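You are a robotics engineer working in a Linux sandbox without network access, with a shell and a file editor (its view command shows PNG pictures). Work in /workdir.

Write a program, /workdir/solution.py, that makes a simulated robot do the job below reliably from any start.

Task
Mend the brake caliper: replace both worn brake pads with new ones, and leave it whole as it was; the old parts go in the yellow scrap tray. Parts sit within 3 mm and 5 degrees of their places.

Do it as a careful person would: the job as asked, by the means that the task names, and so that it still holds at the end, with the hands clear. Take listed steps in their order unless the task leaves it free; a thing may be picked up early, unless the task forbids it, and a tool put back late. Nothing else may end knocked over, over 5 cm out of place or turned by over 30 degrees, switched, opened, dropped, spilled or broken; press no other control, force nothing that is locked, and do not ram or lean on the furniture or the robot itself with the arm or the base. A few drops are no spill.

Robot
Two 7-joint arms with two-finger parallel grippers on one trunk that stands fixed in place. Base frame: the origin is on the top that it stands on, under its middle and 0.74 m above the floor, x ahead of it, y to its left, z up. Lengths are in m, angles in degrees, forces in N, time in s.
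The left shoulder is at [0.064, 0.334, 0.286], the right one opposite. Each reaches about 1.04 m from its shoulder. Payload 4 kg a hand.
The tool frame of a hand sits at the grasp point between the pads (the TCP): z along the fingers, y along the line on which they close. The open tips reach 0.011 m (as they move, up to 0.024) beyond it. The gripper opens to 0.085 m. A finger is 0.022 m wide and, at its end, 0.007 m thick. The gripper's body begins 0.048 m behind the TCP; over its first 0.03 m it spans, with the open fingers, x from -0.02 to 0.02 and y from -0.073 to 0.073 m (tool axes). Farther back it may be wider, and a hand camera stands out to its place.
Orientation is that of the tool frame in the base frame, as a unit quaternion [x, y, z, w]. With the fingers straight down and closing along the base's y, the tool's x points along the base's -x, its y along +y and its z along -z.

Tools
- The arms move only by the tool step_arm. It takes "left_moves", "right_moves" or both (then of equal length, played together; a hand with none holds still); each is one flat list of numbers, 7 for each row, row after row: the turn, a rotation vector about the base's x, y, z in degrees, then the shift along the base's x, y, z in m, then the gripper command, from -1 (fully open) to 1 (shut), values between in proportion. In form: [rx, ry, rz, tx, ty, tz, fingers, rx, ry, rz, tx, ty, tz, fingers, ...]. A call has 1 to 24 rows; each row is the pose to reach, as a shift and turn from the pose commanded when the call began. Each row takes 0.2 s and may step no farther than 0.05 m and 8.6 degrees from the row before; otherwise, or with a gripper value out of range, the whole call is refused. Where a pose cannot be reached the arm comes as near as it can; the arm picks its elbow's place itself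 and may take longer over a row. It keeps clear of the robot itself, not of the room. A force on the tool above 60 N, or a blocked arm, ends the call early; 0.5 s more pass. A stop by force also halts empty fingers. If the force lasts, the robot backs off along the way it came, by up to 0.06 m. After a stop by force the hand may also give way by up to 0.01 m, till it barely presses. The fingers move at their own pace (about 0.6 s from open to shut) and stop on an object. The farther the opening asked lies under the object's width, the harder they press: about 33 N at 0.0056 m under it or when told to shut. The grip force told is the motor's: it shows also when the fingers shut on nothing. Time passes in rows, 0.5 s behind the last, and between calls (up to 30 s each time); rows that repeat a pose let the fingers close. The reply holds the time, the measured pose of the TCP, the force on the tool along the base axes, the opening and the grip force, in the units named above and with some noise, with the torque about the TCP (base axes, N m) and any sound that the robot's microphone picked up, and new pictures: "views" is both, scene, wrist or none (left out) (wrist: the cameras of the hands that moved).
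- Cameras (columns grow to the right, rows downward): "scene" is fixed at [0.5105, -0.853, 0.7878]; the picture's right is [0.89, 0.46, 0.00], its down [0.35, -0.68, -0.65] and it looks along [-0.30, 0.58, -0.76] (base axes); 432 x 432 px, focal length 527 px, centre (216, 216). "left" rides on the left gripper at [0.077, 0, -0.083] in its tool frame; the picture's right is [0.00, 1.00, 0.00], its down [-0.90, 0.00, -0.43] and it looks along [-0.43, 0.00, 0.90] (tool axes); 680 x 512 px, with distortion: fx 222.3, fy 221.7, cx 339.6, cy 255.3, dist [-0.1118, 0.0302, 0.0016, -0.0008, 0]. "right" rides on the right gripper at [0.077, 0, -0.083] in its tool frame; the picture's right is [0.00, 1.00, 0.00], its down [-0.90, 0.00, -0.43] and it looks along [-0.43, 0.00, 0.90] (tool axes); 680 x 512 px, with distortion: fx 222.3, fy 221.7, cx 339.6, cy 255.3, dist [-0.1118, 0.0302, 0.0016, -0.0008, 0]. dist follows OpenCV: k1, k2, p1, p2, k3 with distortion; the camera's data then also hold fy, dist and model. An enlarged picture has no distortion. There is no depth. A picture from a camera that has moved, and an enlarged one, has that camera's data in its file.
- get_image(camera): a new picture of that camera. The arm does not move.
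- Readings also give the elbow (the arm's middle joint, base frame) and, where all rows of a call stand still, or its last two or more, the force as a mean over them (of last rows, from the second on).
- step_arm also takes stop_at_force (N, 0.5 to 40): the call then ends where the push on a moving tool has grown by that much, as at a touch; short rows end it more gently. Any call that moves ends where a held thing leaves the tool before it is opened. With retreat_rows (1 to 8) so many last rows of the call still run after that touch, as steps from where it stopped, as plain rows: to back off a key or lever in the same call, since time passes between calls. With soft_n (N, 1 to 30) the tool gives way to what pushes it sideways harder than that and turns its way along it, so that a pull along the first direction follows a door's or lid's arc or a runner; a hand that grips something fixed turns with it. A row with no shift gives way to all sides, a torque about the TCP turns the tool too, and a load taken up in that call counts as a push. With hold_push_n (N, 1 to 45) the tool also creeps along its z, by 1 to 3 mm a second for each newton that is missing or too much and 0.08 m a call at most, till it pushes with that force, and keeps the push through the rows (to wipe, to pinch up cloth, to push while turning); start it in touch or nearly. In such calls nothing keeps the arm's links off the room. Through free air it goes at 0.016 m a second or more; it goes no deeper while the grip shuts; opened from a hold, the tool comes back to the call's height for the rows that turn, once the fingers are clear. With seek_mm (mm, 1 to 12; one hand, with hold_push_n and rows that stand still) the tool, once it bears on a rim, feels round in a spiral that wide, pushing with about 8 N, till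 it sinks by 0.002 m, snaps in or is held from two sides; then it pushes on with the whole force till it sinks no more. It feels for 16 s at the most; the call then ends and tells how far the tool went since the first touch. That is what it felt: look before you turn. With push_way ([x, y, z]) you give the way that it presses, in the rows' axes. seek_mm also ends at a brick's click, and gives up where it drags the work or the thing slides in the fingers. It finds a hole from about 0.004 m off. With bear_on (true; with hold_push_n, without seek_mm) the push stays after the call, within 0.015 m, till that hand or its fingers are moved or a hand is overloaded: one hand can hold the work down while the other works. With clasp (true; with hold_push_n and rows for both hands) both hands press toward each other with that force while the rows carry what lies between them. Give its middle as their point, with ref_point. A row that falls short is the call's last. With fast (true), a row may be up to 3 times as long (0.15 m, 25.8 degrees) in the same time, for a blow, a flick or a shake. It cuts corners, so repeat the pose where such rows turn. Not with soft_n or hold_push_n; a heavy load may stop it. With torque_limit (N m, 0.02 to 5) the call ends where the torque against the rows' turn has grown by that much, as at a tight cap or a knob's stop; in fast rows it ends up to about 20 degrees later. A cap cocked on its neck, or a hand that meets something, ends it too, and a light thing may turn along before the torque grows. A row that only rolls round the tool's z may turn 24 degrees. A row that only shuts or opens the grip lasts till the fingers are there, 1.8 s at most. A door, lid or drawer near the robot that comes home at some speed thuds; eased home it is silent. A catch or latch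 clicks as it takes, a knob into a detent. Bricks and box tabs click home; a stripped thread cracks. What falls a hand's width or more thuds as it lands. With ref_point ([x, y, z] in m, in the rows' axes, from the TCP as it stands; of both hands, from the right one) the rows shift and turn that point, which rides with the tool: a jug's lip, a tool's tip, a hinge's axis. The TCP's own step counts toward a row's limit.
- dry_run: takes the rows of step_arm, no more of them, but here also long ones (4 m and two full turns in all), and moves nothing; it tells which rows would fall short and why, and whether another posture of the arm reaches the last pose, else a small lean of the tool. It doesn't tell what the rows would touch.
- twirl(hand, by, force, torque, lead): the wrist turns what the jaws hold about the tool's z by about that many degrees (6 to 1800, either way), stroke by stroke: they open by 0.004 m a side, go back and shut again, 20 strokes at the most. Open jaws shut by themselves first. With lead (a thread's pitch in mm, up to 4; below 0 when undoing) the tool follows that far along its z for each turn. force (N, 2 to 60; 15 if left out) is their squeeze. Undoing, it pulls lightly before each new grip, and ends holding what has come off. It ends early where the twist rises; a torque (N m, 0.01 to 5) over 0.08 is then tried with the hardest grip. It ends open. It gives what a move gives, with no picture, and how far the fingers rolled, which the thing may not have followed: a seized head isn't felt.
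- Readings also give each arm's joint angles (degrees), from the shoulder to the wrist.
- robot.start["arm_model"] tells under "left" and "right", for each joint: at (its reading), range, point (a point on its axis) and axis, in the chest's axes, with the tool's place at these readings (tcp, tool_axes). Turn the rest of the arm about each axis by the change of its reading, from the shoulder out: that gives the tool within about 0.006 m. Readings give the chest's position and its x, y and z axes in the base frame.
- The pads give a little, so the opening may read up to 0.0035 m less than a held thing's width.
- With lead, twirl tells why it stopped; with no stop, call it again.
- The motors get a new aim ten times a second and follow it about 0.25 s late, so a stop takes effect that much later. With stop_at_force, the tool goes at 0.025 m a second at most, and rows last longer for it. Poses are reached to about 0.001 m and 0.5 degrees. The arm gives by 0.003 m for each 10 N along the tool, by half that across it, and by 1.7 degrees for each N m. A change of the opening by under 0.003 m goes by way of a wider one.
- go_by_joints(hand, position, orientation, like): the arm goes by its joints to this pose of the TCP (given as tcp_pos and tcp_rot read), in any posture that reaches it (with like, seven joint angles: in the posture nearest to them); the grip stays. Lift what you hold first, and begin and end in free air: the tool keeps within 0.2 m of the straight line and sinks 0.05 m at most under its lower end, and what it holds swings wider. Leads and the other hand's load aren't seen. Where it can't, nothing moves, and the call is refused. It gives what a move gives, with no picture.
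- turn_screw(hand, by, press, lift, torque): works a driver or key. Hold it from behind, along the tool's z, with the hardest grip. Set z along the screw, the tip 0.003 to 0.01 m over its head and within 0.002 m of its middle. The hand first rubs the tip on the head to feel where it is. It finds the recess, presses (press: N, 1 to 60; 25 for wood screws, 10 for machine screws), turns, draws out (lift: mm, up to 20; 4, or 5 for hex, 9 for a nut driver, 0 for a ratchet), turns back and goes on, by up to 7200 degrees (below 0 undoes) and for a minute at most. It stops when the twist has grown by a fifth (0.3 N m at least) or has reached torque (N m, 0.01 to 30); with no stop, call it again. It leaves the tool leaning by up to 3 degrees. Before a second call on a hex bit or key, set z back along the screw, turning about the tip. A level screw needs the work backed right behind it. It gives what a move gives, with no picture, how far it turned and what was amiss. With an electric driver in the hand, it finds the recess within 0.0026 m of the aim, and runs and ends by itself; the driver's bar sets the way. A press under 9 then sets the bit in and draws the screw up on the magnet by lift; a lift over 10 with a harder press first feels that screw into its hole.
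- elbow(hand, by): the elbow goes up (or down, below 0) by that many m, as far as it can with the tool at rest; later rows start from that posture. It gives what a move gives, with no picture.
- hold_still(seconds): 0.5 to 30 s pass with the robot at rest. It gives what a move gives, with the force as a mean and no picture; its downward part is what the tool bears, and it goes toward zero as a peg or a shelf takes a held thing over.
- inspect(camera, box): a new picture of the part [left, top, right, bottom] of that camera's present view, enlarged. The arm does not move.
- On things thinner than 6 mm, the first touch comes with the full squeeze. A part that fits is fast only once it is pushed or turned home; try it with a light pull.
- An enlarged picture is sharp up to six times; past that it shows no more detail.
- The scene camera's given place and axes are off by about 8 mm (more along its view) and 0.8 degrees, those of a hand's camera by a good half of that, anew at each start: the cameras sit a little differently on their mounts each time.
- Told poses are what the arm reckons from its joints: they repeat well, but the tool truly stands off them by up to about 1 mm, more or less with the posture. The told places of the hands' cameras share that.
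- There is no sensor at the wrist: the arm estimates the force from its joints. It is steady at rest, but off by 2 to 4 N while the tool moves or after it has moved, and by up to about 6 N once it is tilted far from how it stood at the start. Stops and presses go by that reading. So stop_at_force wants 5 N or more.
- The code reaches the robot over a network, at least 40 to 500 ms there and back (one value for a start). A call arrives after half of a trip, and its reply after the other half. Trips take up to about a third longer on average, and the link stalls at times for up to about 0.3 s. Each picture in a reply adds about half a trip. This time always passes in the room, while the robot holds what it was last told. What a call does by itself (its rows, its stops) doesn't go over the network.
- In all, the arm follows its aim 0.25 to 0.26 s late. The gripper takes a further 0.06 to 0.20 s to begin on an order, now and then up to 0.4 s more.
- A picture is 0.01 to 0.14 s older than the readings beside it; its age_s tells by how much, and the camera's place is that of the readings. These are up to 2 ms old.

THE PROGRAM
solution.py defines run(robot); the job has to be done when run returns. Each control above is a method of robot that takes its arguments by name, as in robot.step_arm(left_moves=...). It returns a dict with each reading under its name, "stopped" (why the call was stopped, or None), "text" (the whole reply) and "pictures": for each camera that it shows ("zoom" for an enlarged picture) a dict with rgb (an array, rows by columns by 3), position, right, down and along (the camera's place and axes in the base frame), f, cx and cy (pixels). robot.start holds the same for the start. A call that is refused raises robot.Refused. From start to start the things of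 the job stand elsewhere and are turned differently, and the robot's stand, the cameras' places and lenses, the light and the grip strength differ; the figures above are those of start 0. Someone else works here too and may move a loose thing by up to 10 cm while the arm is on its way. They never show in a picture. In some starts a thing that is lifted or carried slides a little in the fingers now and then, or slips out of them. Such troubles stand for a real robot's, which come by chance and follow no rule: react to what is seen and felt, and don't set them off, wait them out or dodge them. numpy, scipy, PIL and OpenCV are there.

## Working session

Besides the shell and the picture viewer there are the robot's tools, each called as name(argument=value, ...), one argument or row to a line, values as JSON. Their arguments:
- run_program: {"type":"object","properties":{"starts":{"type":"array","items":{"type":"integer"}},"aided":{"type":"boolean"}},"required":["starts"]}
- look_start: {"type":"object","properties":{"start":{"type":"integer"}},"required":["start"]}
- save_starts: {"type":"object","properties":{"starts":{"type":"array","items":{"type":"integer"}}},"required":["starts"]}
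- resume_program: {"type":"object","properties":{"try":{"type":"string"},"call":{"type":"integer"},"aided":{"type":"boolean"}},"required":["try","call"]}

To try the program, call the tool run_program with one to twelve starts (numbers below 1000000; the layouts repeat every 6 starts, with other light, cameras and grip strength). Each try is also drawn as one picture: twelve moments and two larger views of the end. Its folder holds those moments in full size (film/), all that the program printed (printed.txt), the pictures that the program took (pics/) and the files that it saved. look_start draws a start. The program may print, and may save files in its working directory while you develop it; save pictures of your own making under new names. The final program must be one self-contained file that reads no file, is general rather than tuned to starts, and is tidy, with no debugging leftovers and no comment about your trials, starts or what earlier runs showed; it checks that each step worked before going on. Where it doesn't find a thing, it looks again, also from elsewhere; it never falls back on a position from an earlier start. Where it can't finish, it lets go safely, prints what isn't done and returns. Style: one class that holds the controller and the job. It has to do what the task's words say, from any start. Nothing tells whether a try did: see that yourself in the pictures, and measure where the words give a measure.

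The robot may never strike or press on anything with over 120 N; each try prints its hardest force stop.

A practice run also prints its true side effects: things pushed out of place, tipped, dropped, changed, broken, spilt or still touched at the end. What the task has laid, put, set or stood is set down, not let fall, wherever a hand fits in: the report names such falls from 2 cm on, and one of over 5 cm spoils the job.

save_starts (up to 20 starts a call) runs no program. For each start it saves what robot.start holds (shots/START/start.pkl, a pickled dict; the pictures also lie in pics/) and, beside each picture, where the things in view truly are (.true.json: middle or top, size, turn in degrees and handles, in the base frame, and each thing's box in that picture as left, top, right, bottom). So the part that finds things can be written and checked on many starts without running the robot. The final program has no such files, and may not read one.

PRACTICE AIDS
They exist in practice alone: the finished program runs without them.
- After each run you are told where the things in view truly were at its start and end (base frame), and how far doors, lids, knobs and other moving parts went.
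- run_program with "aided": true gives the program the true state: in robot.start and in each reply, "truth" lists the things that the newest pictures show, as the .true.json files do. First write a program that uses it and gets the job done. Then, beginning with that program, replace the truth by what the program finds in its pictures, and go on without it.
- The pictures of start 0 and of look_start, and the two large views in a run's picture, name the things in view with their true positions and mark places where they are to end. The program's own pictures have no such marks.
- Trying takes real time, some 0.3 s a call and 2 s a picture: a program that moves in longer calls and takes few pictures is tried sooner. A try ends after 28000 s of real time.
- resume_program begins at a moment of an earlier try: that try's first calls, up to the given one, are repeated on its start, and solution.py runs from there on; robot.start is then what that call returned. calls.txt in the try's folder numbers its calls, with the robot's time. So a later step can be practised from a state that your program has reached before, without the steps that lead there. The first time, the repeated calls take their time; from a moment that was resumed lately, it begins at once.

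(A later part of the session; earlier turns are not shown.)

```bash
cd /workdir && sed -n 421,900p src/40_job.py
```

```text
                swing = [pose_in(hand.side, posture) for posture in ends[0] + shares * (ends[1] - ends[0])]
                gaps = clearance(balls, swing[1:-1])
                upright = [raised(pose, height / 2) for pose, height in ((hand.place, rise), (goal, drop)) if height]
                cost += (20 * np.maximum(0.025 - gaps, 0).mean() + 10 * max(0.012 - gaps.min(), 0) + (gaps.min() < 0)
                         + self.share_unseen(np.array(swing)).mean())
                if cost < least and (np.append(gaps, clearance(balls, upright)) > tightest).all():
                    best, least = swing, cost
        return best

    def obstacles(self, hand, *left_out):
        """All (solid, pose) pairs around a hand, with the other arm at its lookout."""
        side = HANDS[hand.side == "left"]
        tool, shoulder = LOOKOUTS[side][:3, 3], SHOULDERS[side]
        elbow, wrist = shoulder + UPPER_ARM * UP, tool + HAND_LENGTH * UP
        robot = TRUNK + [limb(shoulder, elbow, 0.06), limb(elbow, wrist, 0.06), limb(wrist, tool - 0.02 * UP, 0.085)]
        return [(part, LEVEL) for part in robot] + [
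            (part, pose_of(thing)) for thing in self.things for part in thing.kind.solids
            if all(thing is not other for other in left_out) and (thing.base or thing).place is not None]

    def load_of(self, hand):
        return next((thing for thing in self.things if thing.base is hand), None)

    # ----------------------------------------------------------------------------------- seeing

    def view(self, hand, picture):
        screens = [(part, hand.place) for part in finger_model(hand.gap)]
        return make_view(picture, hand.gains, hand.place @ hand.mount, screens)

    def wide_view(self, hand):
        return self.view(hand, self.note(self.robot.get_image(camera=hand.side))["pictures"][hand.side])

    def zoom(self, hand, points, margin):
        """An enlarged view of points and a margin round them."""
        wide = make_view(hand.lens, hand.gains, hand.place @ hand.mount)
        pixels = project(wide, points[:, None] + margin * np.concatenate([np.eye(3), -np.eye(3)]))
        size = np.array(wide.rgb.shape[1::-1])
        low, high = np.clip([pixels.min(axis=0), pixels.max(axis=0)], 0, size)
        half = size / 2 * np.clip(((high - low) / size).max(), 1 / 6, 0.7)
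        middle = np.clip((low + high) / 2, half, size - half)
        box = [int(edge) for edge in (*(middle - half), *(middle + half))]
        return self.view(hand, self.robot.inspect(camera=hand.side, box=box)["pictures"]["zoom"])

    def close_up(self, hand, *things):
        corners = [apply(pose_of(thing), corners_of(thing.kind.solids)) for thing in things if thing]
        return self.zoom(hand, np.concatenate(corners), 0.03)

    def calibrate(self, hand):
        """Find a camera's colour balance from the bench and its true mount from the fingers that it sees."""
        hand.gains = colour_gains([hand.lens["rgb"], self.robot.get_image(camera=hand.side)["pictures"][hand.side]["rgb"]])
        sights = []
        for opening in (0.03, FULL_GAP):
            self.set_fingers(hand, opening)
            view = self.zoom(hand, apply(hand.place, [(0, opening / 2, 0), (0, -opening / 2, 0)]), 0.03)
            view.screens = []
            sights.append((view, finger_model(hand.gap), lambda values: invert(CAMERA_MOUNT @ twist(values)), ()))
        values, share = fit_edges(sights, [0.005] * 3 + [0.5] * 3, 0.008)
        if share < 0.5:
            raise RuntimeError(f"the {hand.side} camera does not show the fingers as expected")
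        hand.mount = CAMERA_MOUNT @ twist(values)

    def map_bench(self):
        """Note where the bench is bare, and how low the room over it is known to be empty."""
        steps = (np.arange(CELLS) - CELLS // 2) * CELL
        cells = np.stack([*np.meshgrid(steps, steps, indexing="ij"), np.zeros((CELLS, CELLS))], axis=-1)
        for hand in self.hands:
            view = self.wide_view(hand)
            pixels = project(view, cells).reshape(CELLS, CELLS, 2)
            bare = likeness(sample(cv2.blur(view.rgb, (3, 3)), pixels), "green") > 0.5
            bare = ndimage.binary_opening(ndimage.binary_closing(bare & in_picture(view, pixels)))
            self.bench |= bare
            for height in np.arange(0, 0.3, CELL):
                points = cells[bare] + (view.pose[:3, 3] - cells[bare]) * height / view.pose[2, 3]
                np.minimum.at(self.unseen_below, cell_of(points), height)
        for thing in (self.caliper, self.board, self.tray):
            extent = corners_of(thing.kind.solids).max(axis=0) + 0.02
            self.unseen_below[(np.abs(apply(invert(thing.place), cells)) < extent).all(axis=-1)] = 0
        self.unseen_below = ndimage.maximum_filter(ndimage.minimum_filter(self.unseen_below, 2), 7)

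    def refine(self, view, thing):
        """Correct a thing's place from a view. Tells whether the view shows it there."""
        solids, others = thing.kind.solids, self.obstacles(self.active, thing)
        base, pivot = pose_of(thing.base), shift(*middle_of(solids))

        def fit(places, spread, reach):
            return best_first(fit_pose(view, solids, base @ place, spread, reach, others, pivot) for place in places)[0]

        if thing.grip:
            tips = shift(z=finger_reach(thing.grip.width) - 0.005)
            pivot, spread = invert(thing.place) @ tips, (0.003, 0.0005, 0.003, 1.5, 8, 1.5)
            best = fit([thing.place], spread, 0.006)
            if best.quality < SURE_FIT:
                slid = [tips @ shift(z=slide) @ turn("y", angle) @ invert(pivot)
                        for slide, angle in product((0, 0.008), range(-60, 61, 15))]
                best = best_first([best, fit(slid, spread, 0.01)])[0]
        elif thing.kind is PIN:
            pivot, spread = shift(y=0.008 + standing_out(thing)), (0.0003, 0.001, 0.0001, 0.2, 0, 3)
            best = fit([drawn_out(thing.seat, standing_out(thing))], spread, 0.004)
            other = fit([drawn_out(thing.seat, length) for length in np.arange(0, 0.05, 0.006)], spread, 0.004)
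            if other.quality > max(best.quality + 0.08, SURE_FIT) and not is_near(other.pose, pose_of(thing), 0.005, 360):
                best = other
            else:  # the hand has measured how far it is drawn better than the camera can
                best.pose = best.pose @ shift(y=thing.seat[1, 3] - standing_out(thing) - (invert(base) @ best.pose)[1, 3])
        elif not thing.kind.grips:
            pivot = shift(z=corners_of(solids)[:, 2].max())
            level = shift(*thing.place[:2, 3]) @ turn("z", np.degrees(np.arctan2(*thing.place[1::-1, 0])))
            best = fit([level], (0.005, 0.005, 0.002, 0.15, 0.15, 2), 0.008)
        elif thing.seat is not None:
            best = fit([thing.seat], (0.0007, 0.0007, 0.002, 1.5, 1, 1), 0.003)
        else:
            best = settled(view, solids, fit([thing.place], (0.005, 0.005, 0.005, 4, 4, 4), 0.008), others)
        if best.quality > GOOD_FIT:
            thing.place = invert(base) @ best.pose
        return best.quality > GOOD_FIT

    def confirm(self, view, thing):
        """Go on only if a view shows a thing. A pin may be hidden by the caliper, which then tells where it is."""
        thing.in_doubt = not self.refine(view, thing)
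        if thing.in_doubt and thing.kind is not PIN:
            raise InterruptedError(f"the {thing.kind.name} is not seen where it should be")

    def track(self, hand, thing):
        """Measure a part from close by, and with it what it is seated in."""
        if thing.seat is None:
            view = self.close_up(hand, thing)
        else:
            view = self.close_up(hand, *(other for other in self.things if other.base is thing.base))
            self.confirm(view, thing.base)
        self.confirm(view, thing)

    def locate(self, thing):
        """Find a thing, from one viewpoint after another."""
        def shows(hand):
            return thing.place is not None and self.refine(self.close_up(hand, thing), thing)

        found = any(shows(hand) or self.spot(hand, thing) and shows(hand) for hand in self.viewpoints(thing))
        thing.in_doubt = False
        if not found:
            raise RuntimeError(f"the {thing.kind.name} is nowhere to be seen")

    def viewpoints(self, thing):
        """Hands in one viewpoint after another: round where a thing was, at the lookouts, all over the bench."""
        if thing.place is not None:
            yield from islice(self.circle(centre_of(thing), 0.2 + radius_of(thing.kind.solids)), 5)
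        for hand in self.hands:
            self.park(hand)
            yield hand
        for x, y in product((0.2, 0.5), (-0.55, 0, 0.55)):
            yield from islice(self.circle((x, y, 0), 0.46), 1)

    def circle(self, point, length):
        """Hands whose cameras look at a point over a length, each time from a new direction."""
        slants = [LEVEL, *all_round([turn("y", slant) for slant in (15, 30, 45)], 45)]
        behind = shift(*(-CAMERA_MOUNT[:3, 3] - length * UP))
        aims = np.array([shift(*point) @ slant @ roll @ behind
                         for slant, roll in product(slants, all_round([turn("x", 180)], 30))])
        costs = np.array([self.effort(hand, aims) + 2 * (hand is not self.active)
                          + np.abs(posture_for(hand.side, aims) - hand.posture).max(axis=1) / 100 for hand in self.hands])
        costs[:, self.share_unseen(aims) > 0] = np.inf
        gauges, used = [gauge(self.obstacles(hand, self.load_of(hand))) for hand in self.hands], []
        for h, a in cheapest_first(costs):
            if (all(aims[a, :3, 2] @ direction < 0.9 for direction in used)
                    and gauges[h](hand_balls(FULL_GAP, 0), [aims[a]]) > 0.015):
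                self.activate(self.hands[h])
                used.append(aims[a, :3, 2])
                if self.travel(self.hands[h], aims[a]):
                    self.note(self.robot.hold_still(seconds=0.5))
                    yield self.hands[h]

    def spot(self, hand, thing):
        """Search a hand camera's present view for a thing. Tells whether it is found."""
        if thing.kind is PIN:
            return False
        riders = [other for other in self.things if other.base is thing]
        solids = thing.kind.solids + [solid(part.colour, apply(rider.place, part.corners) / MM)
                                      for rider in riders for part in rider.kind.solids]
        others, rests = self.obstacles(hand, thing, *riders), list(chain(*thing.kind.rests))
        wide, leads = self.wide_view(hand), []
        for pixel, level in blobs(wide, thing.kind.colour, others):
            level *= bool(thing.kind.grips)
            point = on_level(wide, pixel, level + (0.01 if thing.kind.grips else middle_of(solids)[2]))[0]
            quality = match_templates(wide, solids, all_round(rests, 15), point, level, others)[0].quality
            away = 0 if thing.place is None else np.linalg.norm((point - centre_of(thing))[:2])
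            leads.append(Record(point=point, level=level, quality=quality - 2 * away))
        for lead in best_first(leads)[:3]:
            view = self.zoom(hand, lead.point[None], radius_of(solids) + 0.03)
            if (self.recognise_part if thing.kind.grips else self.recognise_fixture)(view, thing, lead, solids, others):
                return True
        return False

    @staticmethod
    def recognise_fixture(view, thing, lead, solids, others):
        """Try a thing that stands on the bench at a lead. Tells whether it is there."""
        matches = match_templates(view, solids, all_round([LEVEL], 15), lead.point, 0, others)[:3]
        fits = [fit_pose(view, solids, match.pose @ turn("z", yaw), (0.02, 0.02, 0.003, 0.5, 0.5, 10), 0.02, others, LEVEL)
                for match, yaw in product(matches, (0, 180))]
        best = max(fits, key=lambda fit: fit.quality * colour_match(view, solids, fit.pose, others) ** 1.5)
        if best.quality > GOOD_FIT:
            thing.place = best.pose
        return best.quality > GOOD_FIT

    def recognise_part(self, view, thing, lead, solids, others):
        """Try a part at a lead, in a seat or in any attitude at all. Tells whether it is there."""
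        pivot = shift(*middle_of(solids))
        seats = [(site.base, option.rest) for site in self.seat_sites(thing) for option in site.options
                 if not option.cost and is_near(pose_of(site.base) @ option.rest @ pivot, shift(*lead.point), 0.06, 360)]
        attitudes = all_round([*LEANING, *chain(*thing.kind.rests)], 15)
        starts = [match.pose for match in match_templates(view, solids, attitudes, lead.point, lead.level, others)[:12]]
        fits = [fit_pose(view, solids, start, [0.015] * 3 + [20] * 3, 0.012, others, pivot) for start in starts]
        starts = [fit.pose for fit in best_first(fits)[:4]] + [pose_of(base) @ seat for base, seat in seats]
        best = best_first(fit_pose(view, solids, start, [0.005] * 3 + [5] * 3, 0.005, others, pivot) for start in starts)[0]
        pose = open_side_known(view, best.pose) if thing is self.cover else best.pose
        if pose is None or best.quality < GOOD_FIT:
            return False
        for base, seat in seats:
            if is_near(pose, pose_of(base) @ seat, 0.005, 5):
                rebase(thing, base, pose, seat)
                return self.refine(view, base)
        twins = [other for other in self.things if other.kind is thing.kind and other is not thing]
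        if best.quality < SURE_FIT or any(is_near(pose, pose_of(twin), 0.008, 15) for twin in twins):
            return False
        rebase(thing, None, pose)
        rebase(thing, self.tray if self.is_in_tray(thing) else None, pose)
        return True

    # ----------------------------------------------------------------------------------- moving

    def note(self, reply):
        """Take over the readings of a reply."""
        for hand in self.hands:
            if f"{hand.side}_tcp_pos" in reply:
                hand.place = shift(*reply[f"{hand.side}_tcp_pos"])
                hand.place[:3, :3] = Rotation.from_quat(reply[f"{hand.side}_tcp_rot"]).as_matrix()
                hand.gap = reply[f"{hand.side}_finger_gap"]
                hand.joints = np.array(reply[f"{hand.side}_joint angles"])
                hand.posture = JOINT_SIGNS[hand.side] * [hand.joints[0] - hand.joints[2], hand.joints[1], *hand.joints[3:]]
        return reply

    def move(self, hand, poses, stride=0.04, rest=0, **options):
        """Lead the tool through poses and let it rest for some rows. Tells whether nothing stopped it."""
        steps, load = in_steps([hand.place, *poses], stride) + [poses[-1]] * rest, self.load_of(hand)
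        for first in range(0, len(steps), 22):
            if not is_near(hand.place, steps[first], *LONGEST_ROW):
                return False
            rows = []
            for pose in steps[first:first + 22]:
                offset, rotation = difference(hand.place, pose)
                rows += [*rotation.tolist(), *offset.tolist(), 1 - 2 * hand.opening / FULL_GAP]
            reply = self.note(self.robot.step_arm(**{f"{hand.side}_moves": rows}, **options))
            if load and hand.gap < EMPTY_GAP:
                self.lose(hand, load)
            if reply["stopped"]:
                return False
        return True

    def lose(self, hand, load):
        """Give up a load that the fingers have lost. Its fall may have shifted other loose parts as well."""
        rebase(load, None, resting(load.kind.solids, load.kind.rests[0][0], *centre_of(load)[:2]))
        for thing in self.things:
            if thing.kind.grips and thing.base is None and is_near(thing.place, load.place, 0.12, 360):
                thing.in_doubt = True
        self.set_fingers(hand, 0.03)
        raise InterruptedError(f"the {load.kind.name} keeps slipping out of the fingers")

    def push(self, hand, goal, force, stride, rest=0):
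        """Move slowly toward a pose until it is reached or something resists with the force."""
        return self.move(hand, [goal], stride, rest, stop_at_force=force)

    def set_fingers(self, hand, opening):
        hand.opening = opening
        self.move(hand, [hand.place])

    def go(self, hand, goal):
        """Go to a pose on a clear way, feeling for things on the last of the way down. Tells whether it got there."""
        way = None if is_near(hand.place, goal, 0.004, 2) else self.plan_way(hand, goal)
        if way:
            rise, drop = way[0][2, 3] - hand.place[2, 3], way[-1][2, 3] - goal[2, 3]
            stretches = [way[:1]] * int(rise > 0.02) + [way[1:]] + [[raised(goal, 0.04)]] * int(drop > 0.06)
            if all(self.move(hand, stretch) for stretch in stretches) and drop > 0.02:
                if not self.push(hand, goal, 15, 0.005):
                    self.move(hand, way[-1:])
        return is_near(hand.place, goal, 0.004, 2)

    def travel(self, hand, goal):
        """Go to a pose, by way of the lookout if the direct way fails or winds the arm up."""
        if self.go(hand, goal) and abs(hand.joints[0]) < 145:
            return True
        self.park(hand)
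        return self.go(hand, goal)

    def activate(self, hand):
        """Clear the bench for a hand: only one is away from its lookout at a time."""
        if hand is not self.active:
            self.park(self.active)
            self.active = hand

    def park(self, hand):
        """Bring an arm to its lookout, and unwind its joints there."""
        lookout = LOOKOUTS[hand.side]
        if not self.go(hand, lookout):
            self.push(hand, raised(hand.place, 0.1), 15, 0.005)
            if not self.go(hand, lookout):
                raise RuntimeError(f"the {hand.side} arm does not get to its lookout")
        joints = np.insert(posture_for(hand.side, lookout) * JOINT_SIGNS[hand.side], 2, 0)
        if np.abs(hand.joints - joints).max() > 45:
            self.note(self.robot.go_by_joints(hand=hand.side, position=lookout[:3, 3].tolist(), like=joints.tolist(),
                                              orientation=Rotation.from_matrix(lookout[:3, :3]).as_quat().tolist()))


def run(robot):
    CaliperJob(robot).run()
```

```bash
cd /workdir && cat src/10_models.py src/15_arms.py
```

```text
# --------------------------------------------------------------------------------- solid models

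def solid(colour, corners_mm):
    """A convex solid with its face planes, and its edges with the two faces that meet there."""
    corners = np.array(corners_mm, float) * MM
    hull = ConvexHull(corners)
    normals = hull.equations[:, :3]
    edges, faces = [], []
    for face, k in product(range(len(normals)), range(3)):
        other = hull.neighbors[face, k]
        if other > face and normals[face] @ normals[other] < 0.9999:
            edges.append(corners[np.delete(hull.simplices[face], k)])
            faces.append(normals[[face, other]])
    return Record(colour=colour, corners=corners, edges=np.array(edges), faces=np.array(faces),
                  planes=np.unique(hull.equations.round(7), axis=0))


def block(colour, x, y, z):
    return solid(colour, list(product(x, y, z)))


def rounded(a, b, radius, points=5):
    """Outline of the rectangle over the spans a and b, with so many points on each rounded corner."""
    return [(a[i] + (2 * i - 1) * radius * (np.cos(t) - 1), b[j] + (2 * j - 1) * radius * (np.sin(t) - 1))
            for i, j, t in product((0, 1), (0, 1), np.linspace(0, np.pi / 2, points))]


def prism(colour, outline_xz, y):
    return solid(colour, [(x, end, z) for (x, z), end in product(outline_xz, y)])


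def rod(colour, x, y, z, radius):
    angles = np.radians(np.arange(0, 360, 15))
    return prism(colour, list(zip(x + radius * np.cos(angles), z + radius * np.sin(angles))), y)


def caliper_model():
    """Origin on the bench, x along the slot, pin heads toward -y. Colourless parts only hide others."""
    side = [(x * (1.04 if z < 80 else 1), z) for x, z in rounded((-48.5, 48.5), (56, 106), 10)]
    parts = [block("blue", (-80, 80), (-60, 60), (0, 12.5)),
             prism("red", side, (-30, -12.1)), prism("red", side, (12.1, 30)),
             block("red", (-33.1, 33.1), (-12.1, 12.1), (56, 60)), block(None, (-45, 45), (-14, 20), (12, 56)),
             block(None, (-66, -48), (2, 24), (78, 98)), block(None, (48, 67), (10, 23), (84, 100))]
    for s in (1, -1):
        end = [(x, z) for x, z in side if x * s > 0] + [(33.1 * s, 56), (33.1 * s, 106)]
        parts += [prism("red", end, (-12.1, 12.1)),
                  rod(None, 0, (30 * s, 37.5 * s), 68, 21), block(None, (-49, 49), (13 * s, 35 * s), (50, 78)),
                  block("red", (33.3 * s, 36.1 * s), (-14.2, 14.2), (106, 111.8)),
                  block("grey", (30.1 * s, 33.1 * s), (-6.5, 6.5), (103, 104.1))]
    return parts


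def pad_model(colour, lining):
    """Origin under the middle of the backing plate, tab up, lining toward -y."""
    return [block(colour, (-32.5, 32.5), (-2, 2), (0, 45.3)), block(colour, (-10.9, 10.9), (-2, 2), (45.3, 59.9)),
            block("dark", (-28.1, 28.1), (-2 - lining, -2), (2, 30.6))]


def cover_model():
    """Origin in the middle of its open underside."""
    levels = [(0, 0), (18, 0), (19.4, 0.6), (20, 2)]
    return [solid("dark", [(x, y, z) for z, inset in levels
                           for x, y in rounded((inset - 39.5, 39.5 - inset), (inset - 18, 18 - inset), 2.2 - inset)])]


def walls(colour, outer, inner, z, y=0.0):
    """Four walls round a rectangle, given by half sizes, with its middle at y."""
    return [wall for s in (1, -1) for wall in (
        block(colour, (-outer[0], outer[0]), (y + s * inner[1], y + s * outer[1]), z),
        block(colour, (s * inner[0], s * outer[0]), (y - inner[1], y + inner[1]), z))]


def finger_reach(gap):
    """How far the fingertips stand beyond the TCP at an opening; the linkage swings them outward."""
    return np.sqrt(0.0575 ** 2 - (gap / 2 - 0.0057) ** 2) - 0.033


def finger_model(gap):
    """Both fingers as they look, in the tool frame."""
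    half, tip = gap / 2 / MM, finger_reach(gap) / MM - 1
    face = [(x, z) for x, z in rounded((-10.95, 10.95), (tip - 37.4, tip), 4.7) if z > tip - 10]
    face += [(-10.95, tip - 37.4), (10.95, tip - 37.4)]
    linkage = [(half + 1, tip - 38), (half + 13, tip - 37), (half + 34, tip - 43), (72, -80), (7, -80)]
    parts = [block(None, (-20, 20), (-40, 40), (-80, -47))]
    for s in (1, -1):
        parts += [prism("dark", face, (s * half, s * (half + 1.6))),
                  prism("grey", face, (s * (half + 1.6), s * (half + 6.6))),
                  block(None, (-8, 8), (s * (half + 7), s * (half + 14)), (tip - 40, tip - 5.5)),
                  solid(None, [(x, s * y, z) for x in (-14, 14) for y, z in linkage])]
    return parts


def pin_model():
    """Origin where head and shaft meet, head toward -y. The head's flat ends mirror what is around."""
    return [rod("mirror", 0, (-17, -16.5), 0, 5.4), rod("gold", 0, (-16.5, -0.2), 0, 5.8),
            rod("mirror", 0, (-0.2, 0), 0, 5.6), rod("grey", 0, (0, 55), 0, 2.75)]


def board_model():
    """The board with its two holders for new pads."""
    return [block("pale", (-110, 110), (-140, 140), (8.5, 9)), block(None, (-110, 110), (-140, 140), (0, 8.5)),
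            *(wall for y in (-52.3, 37.7) for wall in walls("wood", (37.4, 8.75), (33.45, 4.95), (9, 31), y))]


def tray_model():
    """A floor, and a wall that flares toward the rim."""
    rings = np.array([[(x, y, z) for x, y in rounded((inset - 85, 85 - inset), (inset - 100, 100 - inset), 11 - inset, 3)]
                      for z, inset in ((0, 6), (4, 8.4), (40, 0), (40, 2.7))])
    order = np.argsort(np.arctan2(rings[0, :, 1], rings[0, :, 0]))
    pieces = [rings[:2], *(rings[:, pair] for pair in np.column_stack([order, np.roll(order, 1)]))]
    return [solid("yellow", piece.reshape(-1, 3)) for piece in pieces]


def limb(start, end, radius):
    """A round bar between two points."""
    across = np.linalg.svd([np.subtract(end, start)])[2][1:]
    angles = np.radians(np.arange(0, 360, 22.5))
    ring = 1.01 * radius * np.column_stack([np.cos(angles), np.sin(angles)]) @ across
    return solid(None, np.concatenate([start + ring, end + ring]) / MM)


def corners_of(solids):
    return np.concatenate([part.corners for part in solids])


def middle_of(solids):
    corners = corners_of(solids)
    return (corners.min(axis=0) + corners.max(axis=0)) / 2


def radius_of(solids):
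    return np.linalg.norm(corners_of(solids) - middle_of(solids), axis=1).max()


def resting(solids, attitude, x=0.0, y=0.0, level=0.0):
    """The pose in which a model, turned to an attitude, rests on a level with its middle over (x, y)."""
    middle = apply(attitude, middle_of(solids))
    return shift(x - middle[0], y - middle[1], level - apply(attitude, corners_of(solids))[:, 2].min()) @ attitude


def all_round(attitudes, step):
    return [turn("z", yaw) @ attitude for attitude in attitudes for yaw in range(0, 360, step)]
# ----------------------------------------------------------------------------------------- arms

FULL_GAP, EMPTY_GAP = 0.085, 0.0015
SHOULDERS = {"left": np.array([0.06, 0.33, 0.286]), "right": np.array([0.06, -0.33, 0.286])}
UPPER_ARM, FOREARM, HAND_LENGTH = 0.4208, 0.3144, 0.3095
CAMERA_MOUNT = shift(0.0767, 0, -0.0829) @ turn("y", -25.5) @ turn("z", 90)
TRUNK = [*(limb((x, y, 0), (x, y, height), radius)
           for x, y, _ in SHOULDERS.values() for height, radius in ((0.15, 0.06), (0.336, 0.051))),
         limb((0, 0, 0), (0, 0, 0.1), 0.055), block(None, (-125, 70), (-30, 30), (85, 135)),
         limb((-0.06, 0, 0.1), (-0.15, 0, 0.8), 0.04)]

# A posture is six angles: those of the arm's joints but the third, which stays at zero so that the
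# elbow is upright. They count about the axes z, y, y, z, y, z of the stretched arm.
JOINT_RANGES = np.array([(-140, 140), (-60, 110), (15, 144), (-140, 140), (-114, 114), (-170, 170)])
JOINT_SIGNS = {"left": np.array([-1, 1, 1, 1, 1, 1]), "right": np.array([1, 1, 1, -1, 1, -1])}
EASY_POSTURE = np.array([0, 20, 100, 0, 45, 0])


def posture_for(side, poses, near=EASY_POSTURE):
    """The posture of an arm for each of the tool's poses, with the wrist turned as in the one given."""
    wrist = poses[..., :3, 3] - HAND_LENGTH * poses[..., :3, 2] - SHOULDERS[side]
    x, y, z = np.moveaxis(wrist, -1, 0)
    bend = np.arccos(np.clip((x * x + y * y + z * z - UPPER_ARM ** 2 - FOREARM ** 2) / (2 * UPPER_ARM * FOREARM), -1, 1))
    swing = np.arctan2(y, x)
    pitch = np.arctan2(np.hypot(x, y), z) - np.arctan2(FOREARM * np.sin(bend), UPPER_ARM + FOREARM * np.cos(bend))
    forearm = Rotation.from_euler("ZY", np.stack([swing, pitch + bend], axis=-1).reshape(-1, 2))
    rest = forearm.inv().as_matrix().reshape(*np.shape(x), 3, 3) @ poses[..., :3, :3]
    angles = np.degrees(np.stack([swing, pitch, bend, np.arctan2(rest[..., 1, 2], rest[..., 0, 2]),
                                  np.arccos(np.clip(rest[..., 2, 2], -1, 1)),
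                                  np.arctan2(-rest[..., 2, 1], rest[..., 2, 0])], axis=-1))
    both = np.array([angles, angles * [1, 1, 1, 1, -1, 1] + [0, 0, 0, 180, 0, 180]])
    change = (both - near + 180) % 360 - 180
    strain = np.abs(change[..., 3:5]).sum(axis=-1, keepdims=True)
    return near + np.where(strain[0] <= strain[1], change[0], change[1])


def pose_in(side, posture):
    """The tool's pose in a posture."""
    pose = shift(*SHOULDERS[side])
    for axis, angle, length in zip("zyyzyz", posture, (0, UPPER_ARM, FOREARM, 0, HAND_LENGTH, 0)):
        pose = pose @ turn(axis, angle) @ shift(z=length)
    return pose @ turn("z", 180)


def joint_reserve(postures):
    """How far the joint nearest to the end of its range is from it."""
    return np.minimum(postures - JOINT_RANGES[:, 0], JOINT_RANGES[:, 1] - postures).min(axis=-1)


def in_steps(poses, stride, angle=7.2):
    """Evenly spaced poses along the line through the given ones, from after the first to the last."""
    lengths = [max(np.divide(distance(a, b), (stride, angle))) + 1e-9 for a, b in zip(poses, poses[1:])]
    marks = np.concatenate([[0], np.cumsum(lengths)])
    stops = np.interp(np.linspace(0, marks[-1], int(np.ceil(marks[-1])) + 1), marks, np.arange(len(poses)))
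    return [between(poses[int(stop)], poses[int(stop) + 1], stop % 1) for stop in stops[1:-1]] + [poses[-1]]


def balls_in(spans_mm, radius, margin):
    """Rows of (x, y, z, radius) for balls that fill a box and stand out of it by a margin; all given in mm."""
    axes = []
    for span in spans_mm:
        room = max(np.ptp(span) / 2 - radius, 0)
        axes.append(np.mean(span) + np.linspace(-room, room, int(np.ceil(1.3 * room / radius)) + 1))
    return np.array(list(product(*axes, [radius + margin]))) * MM


@lru_cache
def hand_balls(opening, gap):
    """The hand at an opening, with the fingers as long as they are when closed to the gap."""
    half, tip = opening / 2 / MM, finger_reach(gap) / MM
    boxes = [((0, 0), (0, 0), (-320, -75), 38, 8), ((0, 0), (0, 0), (-310, -310), 55, 10),
             ((-62, -39), (-18, 18), (-107, -70), 10, 6), ((50, 86), (-14, 14), (-104, -77), 12, 7),
             ((30, 70), (-48, 48), (-160, -135), 14, 8), ((-20, 20), (-38, 38), (-86, -48), 19, 4)]
    for s in (1, -1):
        boxes += [((-11, 11), (s * half, s * (half + 7)), (tip - 37, tip), 3.5, 0.7),
                  ((-8, 8), (s * (half + 2), s * (half + 13.5)), (tip - 44, tip - 6), 5.5, 1),
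                  ((-14, 14), (s * (half + 4), s * (half + 34)), (tip - 68, tip - 40), 14, 4),
                  ((-18, 18), (s * (half / 4 + 27), s * (half / 4 + 63)), (-96, -48), 18, 4)]
        boxes += [((x, x), (s * y, s * y), (tip - 0.5, tip - 0.5), 0.5, 0.7)
                  for x, y in product((-10.5, 10.5), (half + 0.5, half + 6.5))]
    return np.concatenate([balls_in(box[:3], *box[3:]) for box in boxes])


def gauge(obstacles):
    """A function for the gap that balls leave to the bench and to (solid, pose) pairs, at each of some poses."""
    planes = [part.planes @ invert(pose) for part, pose in obstacles]
    firsts, planes = np.cumsum([0, *map(len, planes[:-1])]), np.concatenate(planes)

    def clearance(balls, poses):
        gaps = []
        for pose in poses:
            centres = apply(pose, balls[:, :3])
            outside = np.maximum.reduceat(centres @ planes[:, :3].T + planes[:, 3], firsts, axis=1).min(axis=1)
            gaps.append((np.minimum(outside, centres[:, 2]) - balls[:, 3]).min())
        return np.array(gaps)

    return clearance
```

```bash
cd /workdir && cat src/20_vision.py
```

```text
# --------------------------------------------------------------------------------------- vision

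BENCH_GREEN = np.array([0.75, 1.0, 0.88])
COLOURS = {  # spans of hue, saturation and value
    "green": ((128, 172), (0.12, 0.42), (0.10, 2)),
    "teal": ((177, 204), (0.24, 2), (0.08, 2)),
    "blue": ((204, 240), (0.22, 2), (0.07, 2)),
    "red": ((-25, 12), (0.28, 2), (0.08, 2)),
    "brown": ((13, 29), (0.24, 0.64), (0.10, 2)),
    "wood": ((25, 42), (0.26, 0.62), (0.10, 2)),
    "yellow": ((34, 58), (0.48, 2), (0.12, 2)),
    "gold": ((34, 75), (0.13, 0.62), (0.20, 2)),
    "pale": (None, (-1, 0.22), (0.34, 2)),
    "grey": (None, (-1, 0.22), (0.10, 2)),
    "dark": (None, (-1, 0.20), (-1, 0.52)),
    "mirror": ((-99, 399), (-1, 2), (-1, 2)),
}
RIM = cv2.getStructuringElement(cv2.MORPH_ELLIPSE, (9, 9))


def likeness(rgb, colour):
    """How well colour-balanced pixels match a named colour, from 0 to 1."""
    pixels = np.ascontiguousarray(rgb, np.float32).reshape(-1, 1, 3)
    hue, saturation, value = cv2.cvtColor(pixels, cv2.COLOR_RGB2HSV).reshape(-1, 3).T
    hues, saturations, values = COLOURS[colour]

    def within(x, span, softness):
        return np.clip(np.minimum(x - span[0], span[1] - x) / softness + 0.5, 0, 1)

    score = within(saturation * np.minimum(1, value / 0.2), saturations, 0.06) * within(value, values, 0.06)
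    if hues:
        score *= within((hue + 60) % 360 - 60, hues, 5)
    else:
        score *= 1 - likeness(pixels, "green").ravel()
    return score.reshape(rgb.shape[:-1])


def colour_gains(images):
    """Gains for red, green and blue that give the bench its known green in a camera's pictures."""
    pixels = np.concatenate([cv2.blur(image, (5, 5))[::4, ::4].reshape(-1, 3) for image in images]) / 255
    hue, saturation, value = cv2.cvtColor(np.float32(pixels[None]), cv2.COLOR_RGB2HSV)[0].T
    bench = pixels[(hue > 110) & (hue < 175) & (saturation > 0.14) & (saturation < 0.4) & (value > 0.25)]
    if len(bench) < 200:
        return np.ones(3)
    gains = BENCH_GREEN / np.median(bench / bench[:, 1:2], axis=0)
    return gains / gains.mean()


def make_view(picture, gains, pose, screens=()):
    """A picture with its camera. Screens are the (solid, pose) pairs known to block parts of it."""
    return Record(rgb=np.float32(picture["rgb"] * gains / 255), pose=pose,
                  focal=np.array([picture["f"], picture.get("fy", picture["f"])], float),
                  centre=np.array([picture["cx"], picture["cy"]]) - 0.5,
                  distortion=np.array(picture.get("dist", np.zeros(5)), float), screens=list(screens))


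def to_pixels(view, points):
    """Where points, given in the camera's frame, show; far outside the picture if they cannot."""
    x, y = (points[:, :2] / np.maximum(points[:, 2:], 1e-3)).T
    k1, k2, p1, p2, k3 = view.distortion
    r2 = np.minimum(x * x + y * y, 5.0)
    x, y = np.clip(x, -5, 5), np.clip(y, -5, 5)
    scale = 1 + r2 * (k1 + r2 * (k2 + r2 * k3))
    bent = np.column_stack([x * scale + 2 * p1 * x * y + p2 * (r2 + 2 * x * x),
                            y * scale + 2 * p2 * x * y + p1 * (r2 + 2 * y * y)])
    return bent * view.focal + view.centre


def project(view, points):
    return to_pixels(view, apply(invert(view.pose), np.reshape(points, (-1, 3))))


def to_rays(view, pixels):
    """The rays through pixels in the camera's frame, each with a depth of one."""
    flat = (np.reshape(pixels, (-1, 2)) - view.centre) / view.focal
    if view.distortion.any():
        flat = cv2.undistortPoints(flat[:, None], np.eye(3), view.distortion)[:, 0]
    return np.column_stack([flat, np.ones(len(flat))])


def on_level(view, pixels, height):
    """Where the rays through pixels meet a level plane."""
    rays = to_rays(view, pixels) @ view.pose[:3, :3].T
    return view.pose[:3, 3] + rays * (height - view.pose[2, 3]) / np.minimum(rays[:, 2:], -1e-3)


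def in_picture(view, pixels, border=0):
    size = np.array(view.rgb.shape[1::-1])
    return ((pixels >= border) & (pixels <= size - 1 - border)).all(axis=-1)


def sample(image, pixels):
    """The image at pixels, given as rows by columns by 2."""
    return cv2.remap(image, np.float32(pixels), None, cv2.INTER_LINEAR, borderMode=cv2.BORDER_REPLICATE)


def cast(scene, rays):
    """Depth, index and face normal of the first of the (solid, pose) pairs that each ray meets."""
    depth, index, normal = np.full(len(rays), 9.0), np.full(len(rays), -1), np.zeros((len(rays), 3))
    for number, (part, pose) in enumerate(scene):
        normals = part.planes[:, :3] @ pose[:3, :3].T
        slope = rays @ normals.T + 1e-12
        reach = (normals @ pose[:3, 3] - part.planes[:, 3]) / slope
        entries = np.where(slope < 0, reach, -np.inf)
        entry = entries.max(axis=1)
        hit = (entry > 0) & (entry < depth) & (entry < np.where(slope > 0, reach, np.inf).min(axis=1))
        depth[hit], index[hit], normal[hit] = entry[hit], number, normals[entries[hit].argmax(axis=1)]
    return depth, index, normal


def scene_in_camera(view, solids, pose, others):
    """A model at a pose in the camera's frame, followed by all that may hide it."""
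    from_base = invert(view.pose)
    return [(part, pose) for part in solids] + [(part, from_base @ at) for part, at in [*view.screens, *others]]


def visible_edges(view, solids, pose, others, spacing=5.0):
    """Points on the edges that a model shows from a pose in the camera's frame.

    With each come its pixel, the edge's normal in the picture, and the colours expected behind and
    ahead of it along that normal ("" where any background may show).
    """
    eye = invert(pose)[:3, 3]
    points, ways = [np.zeros((0, 3))], [np.zeros((0, 3))]
    for part in solids:
        facing = np.einsum("efk,ek->ef", part.faces, eye - part.edges[:, 0]) > 0
        sharp = np.einsum("ek,ek->e", part.faces[:, 0], part.faces[:, 1]) < 0.3
        shown = (facing[:, 0] != facing[:, 1]) | (facing[:, 0] & sharp)
        for ends in part.edges[shown] if part.colour else ():
            length = np.linalg.norm(np.subtract(*to_pixels(view, apply(pose, ends))))
            count = min(int(length / spacing + 0.5), 40)
            points.append(ends[0] + np.outer((np.arange(count) + 0.5) / max(count, 1), ends[1] - ends[0]))
            ways.append(np.tile(ends[1] - ends[0], (count, 1)))
    points, ways = np.concatenate(points), np.concatenate(ways)
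    pixels = to_pixels(view, apply(pose, points))
    along = to_pixels(view, apply(pose, points + 0.01 * ways)) - pixels
    normals = along[:, ::-1] * [1, -1] / (np.linalg.norm(along, axis=1, keepdims=True) + 1e-12)
    shown = in_picture(view, pixels, 5)
    points, pixels, normals = points[shown], pixels[shown], normals[shown]
    if not len(points):
        return points, pixels, normals, np.zeros((0, 2), str)

    scene = scene_in_camera(view, solids, pose, others)
    probes = np.concatenate([pixels + step * normals for step in (-0.3, 0.3, -2.5, 2.5)])
    depth, index, face = (x.reshape(4, len(points), *x.shape[1:]) for x in cast(scene, to_rays(view, probes)))
    names = np.array([part.colour or "?" for part, _ in scene] + [""])[index]
    unhidden = depth[:2].min(axis=0) > apply(pose, points)[:, 2] - 1.5 * MM
    step = ((names[0] != names[1]) | (np.abs(depth[0] - depth[1]) > 2 * MM)
            | (np.einsum("nk,nk->n", face[0], face[1]) < 0.3))
    names[(names == "?") & (depth > depth.min(axis=0) + 4 * MM)] = ""
    plain = (names[0] == names[2]) & (names[1] == names[3]) & (names != "?").all(axis=0)
    keep = unhidden & step & plain
    return points[keep], pixels[keep], normals[keep], names[:2, keep].T


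def colour_steps(view, pixels, normals, colours, reach):
    """At each pixel along each normal: where exactly a colour step lies there, and how well it suits."""
    steps = np.arange(-reach - 3, reach + 4)
    line = pixels[:, None] + steps[:, None] * normals[:, None]
    beside = (normals[:, ::-1] * [1, -1])[:, None]
    profile = np.mean([sample(view.rgb, line + k * beside) for k in (-2, -1, 0, 1, 2)], axis=0)
    slope = np.linalg.norm(np.gradient(profile, axis=1), axis=2)
    peak, before, after = slope[:, 3:-3], slope[:, 2:-4], slope[:, 4:-2]
    sides = (profile[:, :-6] + profile[:, 1:-5]) / 2, (profile[:, 5:-1] + profile[:, 6:]) / 2
    suits = np.ones(peak.shape) * np.where(colours[:, :1] == colours[:, 1:], 0.5, 1)
    for side, name in product((0, 1), set(colours.ravel()) - {""}):
        rows = colours[:, side] == name
        if rows.any():
            ends_here = (colours[rows, 1 - side] == "")[:, None]
            beyond = np.where(ends_here, 1 - 0.75 * likeness(sides[1 - side][rows], name), 1)
            suits[rows] *= (0.15 + 0.85 * likeness(sides[side][rows], name)) * beyond
    contrast = np.linalg.norm(sides[0] - sides[1], axis=2)
    strength = np.tanh(contrast / 0.12) * np.tanh(peak / 0.03) * ((peak >= before) & (peak > after) & (contrast > 0.035))
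    fine = np.clip(0.5 * (after - before) / np.maximum(2 * peak - before - after, 1e-6), -0.5, 0.5)
    return steps[3:-3] + fine, suits * strength


def find_edges(view, pixels, normals, colours, reach, slack):
    """Along each normal, the distance to its edge in pixels, and a weight.

    The whole outline is first shifted, within reach, to where it meets the most colour steps. Each
    point then takes the best step within about slack of there.
    """
    offsets, weights = colour_steps(view, pixels, normals, colours, reach)
    near = ndimage.gaussian_filter1d(ndimage.maximum_filter1d(weights, 2 * int(slack) + 1), slack / 2)
    points = np.arange(len(pixels))
    shifts = pixel_grid((-reach, -reach), (reach, reach), 41).reshape(-1, 2)
    shifts = shifts[np.linalg.norm(shifts, axis=1) < reach]
    votes = near[points, np.rint(shifts @ normals.T).astype(int) + reach].mean(axis=1)
    agreed = shifts[(votes * (1 - 0.2 * np.linalg.norm(shifts, axis=1) / reach)).argmax()]
    best = points, (weights * np.exp(-((offsets - (normals @ agreed)[:, None]) / (2.5 * slack)) ** 2)).argmax(axis=1)
    return offsets[best], weights[best]


def fit_edges(sights, spread, reach):
    """The parameters that lay models' edges on the pictures' edges, and the share that then agree.

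    A sight is (view, solids, place, others), where place turns the parameters into the model's pose
    in that camera's frame. Spread is how far each parameter is expected to lie from zero (0 keeps it
    there), and reach how far from the model an edge is first looked for.
    """
    spread = np.array(spread, float)
    free = np.eye(len(spread))[spread > 0] * spread
    scaled, share = np.zeros(len(free)), 0.0
    for narrowing, tolerance in ((1, 0.15), (1, 0.1), (0.7, 0.05), (0.3, 0.03), (0, 0), (0, 0)):
        matches, agreeing, telling = [], [], []
        for view, solids, place, others in sights:
            pose = place(scaled @ free)
            points, pixels, normals, colours = visible_edges(view, solids, pose, others)
            if len(points) > 5:
                scale = view.focal[0] / np.median(apply(pose, points)[:, 2])
                span, slack = int(np.clip(narrowing * reach * scale, 4, 60)), max(tolerance * reach * scale, 1.0)
                offsets, weights = find_edges(view, pixels, normals, colours, span, slack)
                slack = max(slack, np.percentile(np.abs(offsets) * (weights > 0.1), 75) * narrowing)
                matches.append((view, place, points, pixels + offsets[:, None] * normals, normals, weights, slack))
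                agreeing += list((weights > 0.02) & (np.abs(offsets) < max(1.5, 0.45 * MM * scale)))
                telling += list(np.where(colours[:, 0] == colours[:, 1], 0.2, 1))
        if len(agreeing) < 20:
            return scaled @ free, 0.0

        def misses(values):
            parts = [1.5 * values]
            for view, place, points, targets, normals, weights, slack in matches:
                miss = ((to_pixels(view, apply(place(values @ free), points)) - targets) * normals).sum(axis=1)
                parts.append(np.sign(miss) * np.sqrt(weights * np.log1p((miss / slack) ** 2)))
            return np.concatenate(parts)

        share = float(np.average(agreeing, weights=telling))
        scaled = least_squares(misses, scaled, max_nfev=12).x
    return scaled @ free, share


def pixel_grid(low, high, count):
    return np.stack(np.meshgrid(*np.linspace(low, high, count).T), axis=-1)


def colour_match(view, solids, pose, others):
    """How well a picture has a model's colours where they should show, from 0 to 1."""
    in_camera = invert(view.pose) @ pose
    outline = to_pixels(view, apply(in_camera, corners_of(solids)))
    outline = np.clip(outline, 0, np.array(view.rgb.shape[1::-1]) - 1)
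    pixels = pixel_grid(outline.min(axis=0), outline.max(axis=0), 64)
    index = cast(scene_in_camera(view, solids, in_camera, others), to_rays(view, pixels))[1]
    seen, matches = sample(view.rgb, pixels).reshape(-1, 3), []
    for colour in {part.colour for part in solids} - {None}:
        expected = np.isin(index, [i for i, part in enumerate(solids) if part.colour == colour])
        if expected.sum() > 12:
            matches.append(likeness(seen[expected], colour).mean())
    return float(np.mean(matches)) if matches and np.ptp(outline, axis=0).min() > 10 else 0.0


def fit_pose(view, solids, pose, spread, reach, others, pivot):
    """Refine a model's pose, and rate from 0 to 1 how well the picture bears it out.

    Spread is given along and about the axes of the pivot, a frame on the model.
    """
    to_pivot, back = invert(view.pose) @ pose @ pivot, invert(pivot)
    values, share = fit_edges([(view, solids, lambda each: to_pivot @ twist(each) @ back, others)], spread, reach)
    pose = pose @ pivot @ twist(values) @ back
    return Record(pose=pose, quality=share * np.sqrt(colour_match(view, solids, pose, others)))


def settled(view, solids, fit, others):
    """A loose part's fit, laid flat on what is under it unless the picture shows that it lies higher or aslant."""
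    middle = apply(fit.pose, middle_of(solids))
    from_above = invert(shift(*middle + 0.015 * UP) @ turn("x", 180))
    level = max(middle[2] + 0.015 - cast([(part, from_above @ at) for part, at in others], UP[None])[0][0], 0)
    upright = max([*fit.pose[:3, :3].T, *-fit.pose[:3, :3].T], key=lambda axis: axis[2])
    attitude = displaced(fit.pose, 0, Rotation.align_vectors([UP], [upright])[0].as_rotvec(degrees=True))
    height = apply(resting(solids, attitude, level=level), middle_of(solids))[2]
    pivot = shift(*on_level(view, project(view, middle), height)[0])
    pose = resting(solids, attitude, *pivot[:2, 3], level)
    flat = fit_pose(view, solids, pose, (0.005, 0.005, 0.001, 0, 0, 4), 0.005, others, invert(pose) @ pivot)
    flat.pose = resting(solids, flat.pose, *apply(flat.pose, middle_of(solids))[:2], level)
    needed = fit.quality - 0.07 if middle[2] > height else GOOD_FIT
    return flat if upright[2] > 0.97 and flat.quality > needed else fit


def open_side_known(view, pose):
    """The cover's pose, turned over if need be so that its open side is where the picture shows it.

    That side has a dark hollow inside a lighter rim all round. None if neither broad side shows.
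    """
    poses = [pose, pose @ shift(z=0.02) @ turn("x", 180)]
    facing, averted = sorted(poses, key=lambda each: apply(invert(each), view.pose[:3, 3])[2])
    eye = apply(invert(facing), view.pose[:3, 3])
    if -eye[2] < 0.2 * np.linalg.norm(eye):
        return None
    inset, along = np.meshgrid(np.arange(1, 5, 0.5), np.linspace(-0.7, 0.7, 8))
    rims = np.array([np.dstack([x, y, 0 * x]) for s in (1, -1)
                     for x, y in ((39.5 * along, s * (18 - inset)), (s * (39.5 - inset), 18 * along))])
    light = sample(view.rgb, project(view, apply(facing, rims * MM))[None]).reshape(rims.shape).mean(axis=(1, 3))
    dimming = np.sort(light[:, 3:].min(axis=1) / (light[:, :3].max(axis=1) + 1e-6))
    return facing if dimming[2:].mean() < 0.83 else averted


def blobs(view, colour, others):
    """Patches of a colour that known things do not explain: the middle of each and the level under it."""
    rgb = cv2.blur(view.rgb, (3, 3))[::2, ::2]
    alike = likeness(rgb, colour)
    rows, columns = np.nonzero(alike > 0.5)
    if not len(rows):
        return []
    rays = to_rays(view, 2.0 * np.column_stack([columns, rows]))
    fall = np.maximum(-rays @ view.pose[2, :3], 1e-3)
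    scene = scene_in_camera(view, [], None, others)
    depth, index, _ = cast(scene, rays)
    depth = np.minimum(depth, view.pose[2, 3] / fall)
    behind = np.array([part.colour or "mirror" for part, _ in scene] + ["green"])[index]
    behind[(index >= 0) & (index < len(view.screens))] = "mirror"
    explained = sum((behind == name) * likeness(rgb[rows, columns], name) for name in set(behind))
    mask = np.zeros(alike.shape, np.uint8)
    mask[rows, columns] = (alike[rows, columns] > explained + 0.2) & (fall > 0.45 * np.linalg.norm(rays, axis=1))
    count, labels, _, centres = cv2.connectedComponentsWithStats(cv2.morphologyEx(mask, cv2.MORPH_OPEN, np.ones((2, 2))))
    labels, levels = labels[rows, columns], view.pose[2, 3] - depth * fall
    areas = np.bincount(labels, (2 * depth / view.focal[0]) ** 2, count)
    return [(2 * centres[i], np.percentile(levels[labels == i], 70))
            for i in np.argsort(-areas)[:16] if i and areas[i] > 1.2e-4]


def match_templates(view, solids, attitudes, point, level, others):
    """For each attitude, the pose near a point, resting on a level, where a model looks most like the picture.

    The matches come with the best first.
    """
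    middle, radius = middle_of(solids), radius_of(solids)
    sight = point - view.pose[:3, 3]
    aimed = Record(pose=view.pose.copy(), focal=np.full(2, 27 * np.linalg.norm(sight) / radius),
                   centre=np.zeros(2), distortion=np.zeros(5), screens=view.screens)
    aimed.pose[:3, :3] = Rotation.align_vectors([sight, view.pose[:3, 0]], [UP, (1, 0, 0)], [1e3, 1])[0].as_matrix()
    rays = to_rays(aimed, pixel_grid((-55, -55), (55, 55), 111))
    pixels = project(view, apply(aimed.pose, rays)).reshape(111, 111, 2)
    blur = max(np.linalg.norm(pixels[55, 55] - pixels[55, 56]) / 3, 0.3)
    patch = sample(cv2.GaussianBlur(view.rgb, (0, 0), blur), pixels)
    hidden = cast(scene_in_camera(aimed, [], None, others), rays)[0] < np.linalg.norm(sight) - radius / 2
    shown = in_picture(view, pixels) & ~hidden.reshape(111, 111)
    maps = {colour: np.float32(np.where(shown, likeness(patch, colour), 0.4))
            for colour in {part.colour for part in solids} - {None, "mirror"}}
    colours, corners = np.array([part.colour or "" for part in solids] + [""]), corners_of(solids) - middle
    template_rays, matches = to_rays(aimed, pixel_grid((-33, -33), (33, 33), 67)), []
    for attitude in attitudes:
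        height, centred = level - (corners @ attitude[2, :3]).min(), attitude @ shift(*-middle)
        in_camera = invert(aimed.pose) @ shift(*on_level(aimed, (0, 0), height)[0]) @ centred
        drawn = colours[cast([(part, in_camera) for part in solids], template_rays)[1]].reshape(67, 67)
        scores, total = np.zeros((45, 45)), 1e-6
        for colour, seen in maps.items():
            inside = np.float32(drawn == colour)
            around = cv2.dilate(inside, RIM) - inside
            if inside.any() and around.any():
                template = inside / inside.sum() - 0.7 * around / around.sum()
                scores += np.sqrt(inside.sum()) * cv2.matchTemplate(seen, template, cv2.TM_CCORR)
                total += np.sqrt(inside.sum())
        best = np.array(np.unravel_index(scores.argmax(), scores.shape))[::-1] - 22
        matches.append(Record(pose=shift(*on_level(aimed, best, height)[0]) @ centred, quality=scores.max() / total))
    return best_first(matches)


def best_first(results):
    return sorted(results, key=lambda result: -result.quality)
```

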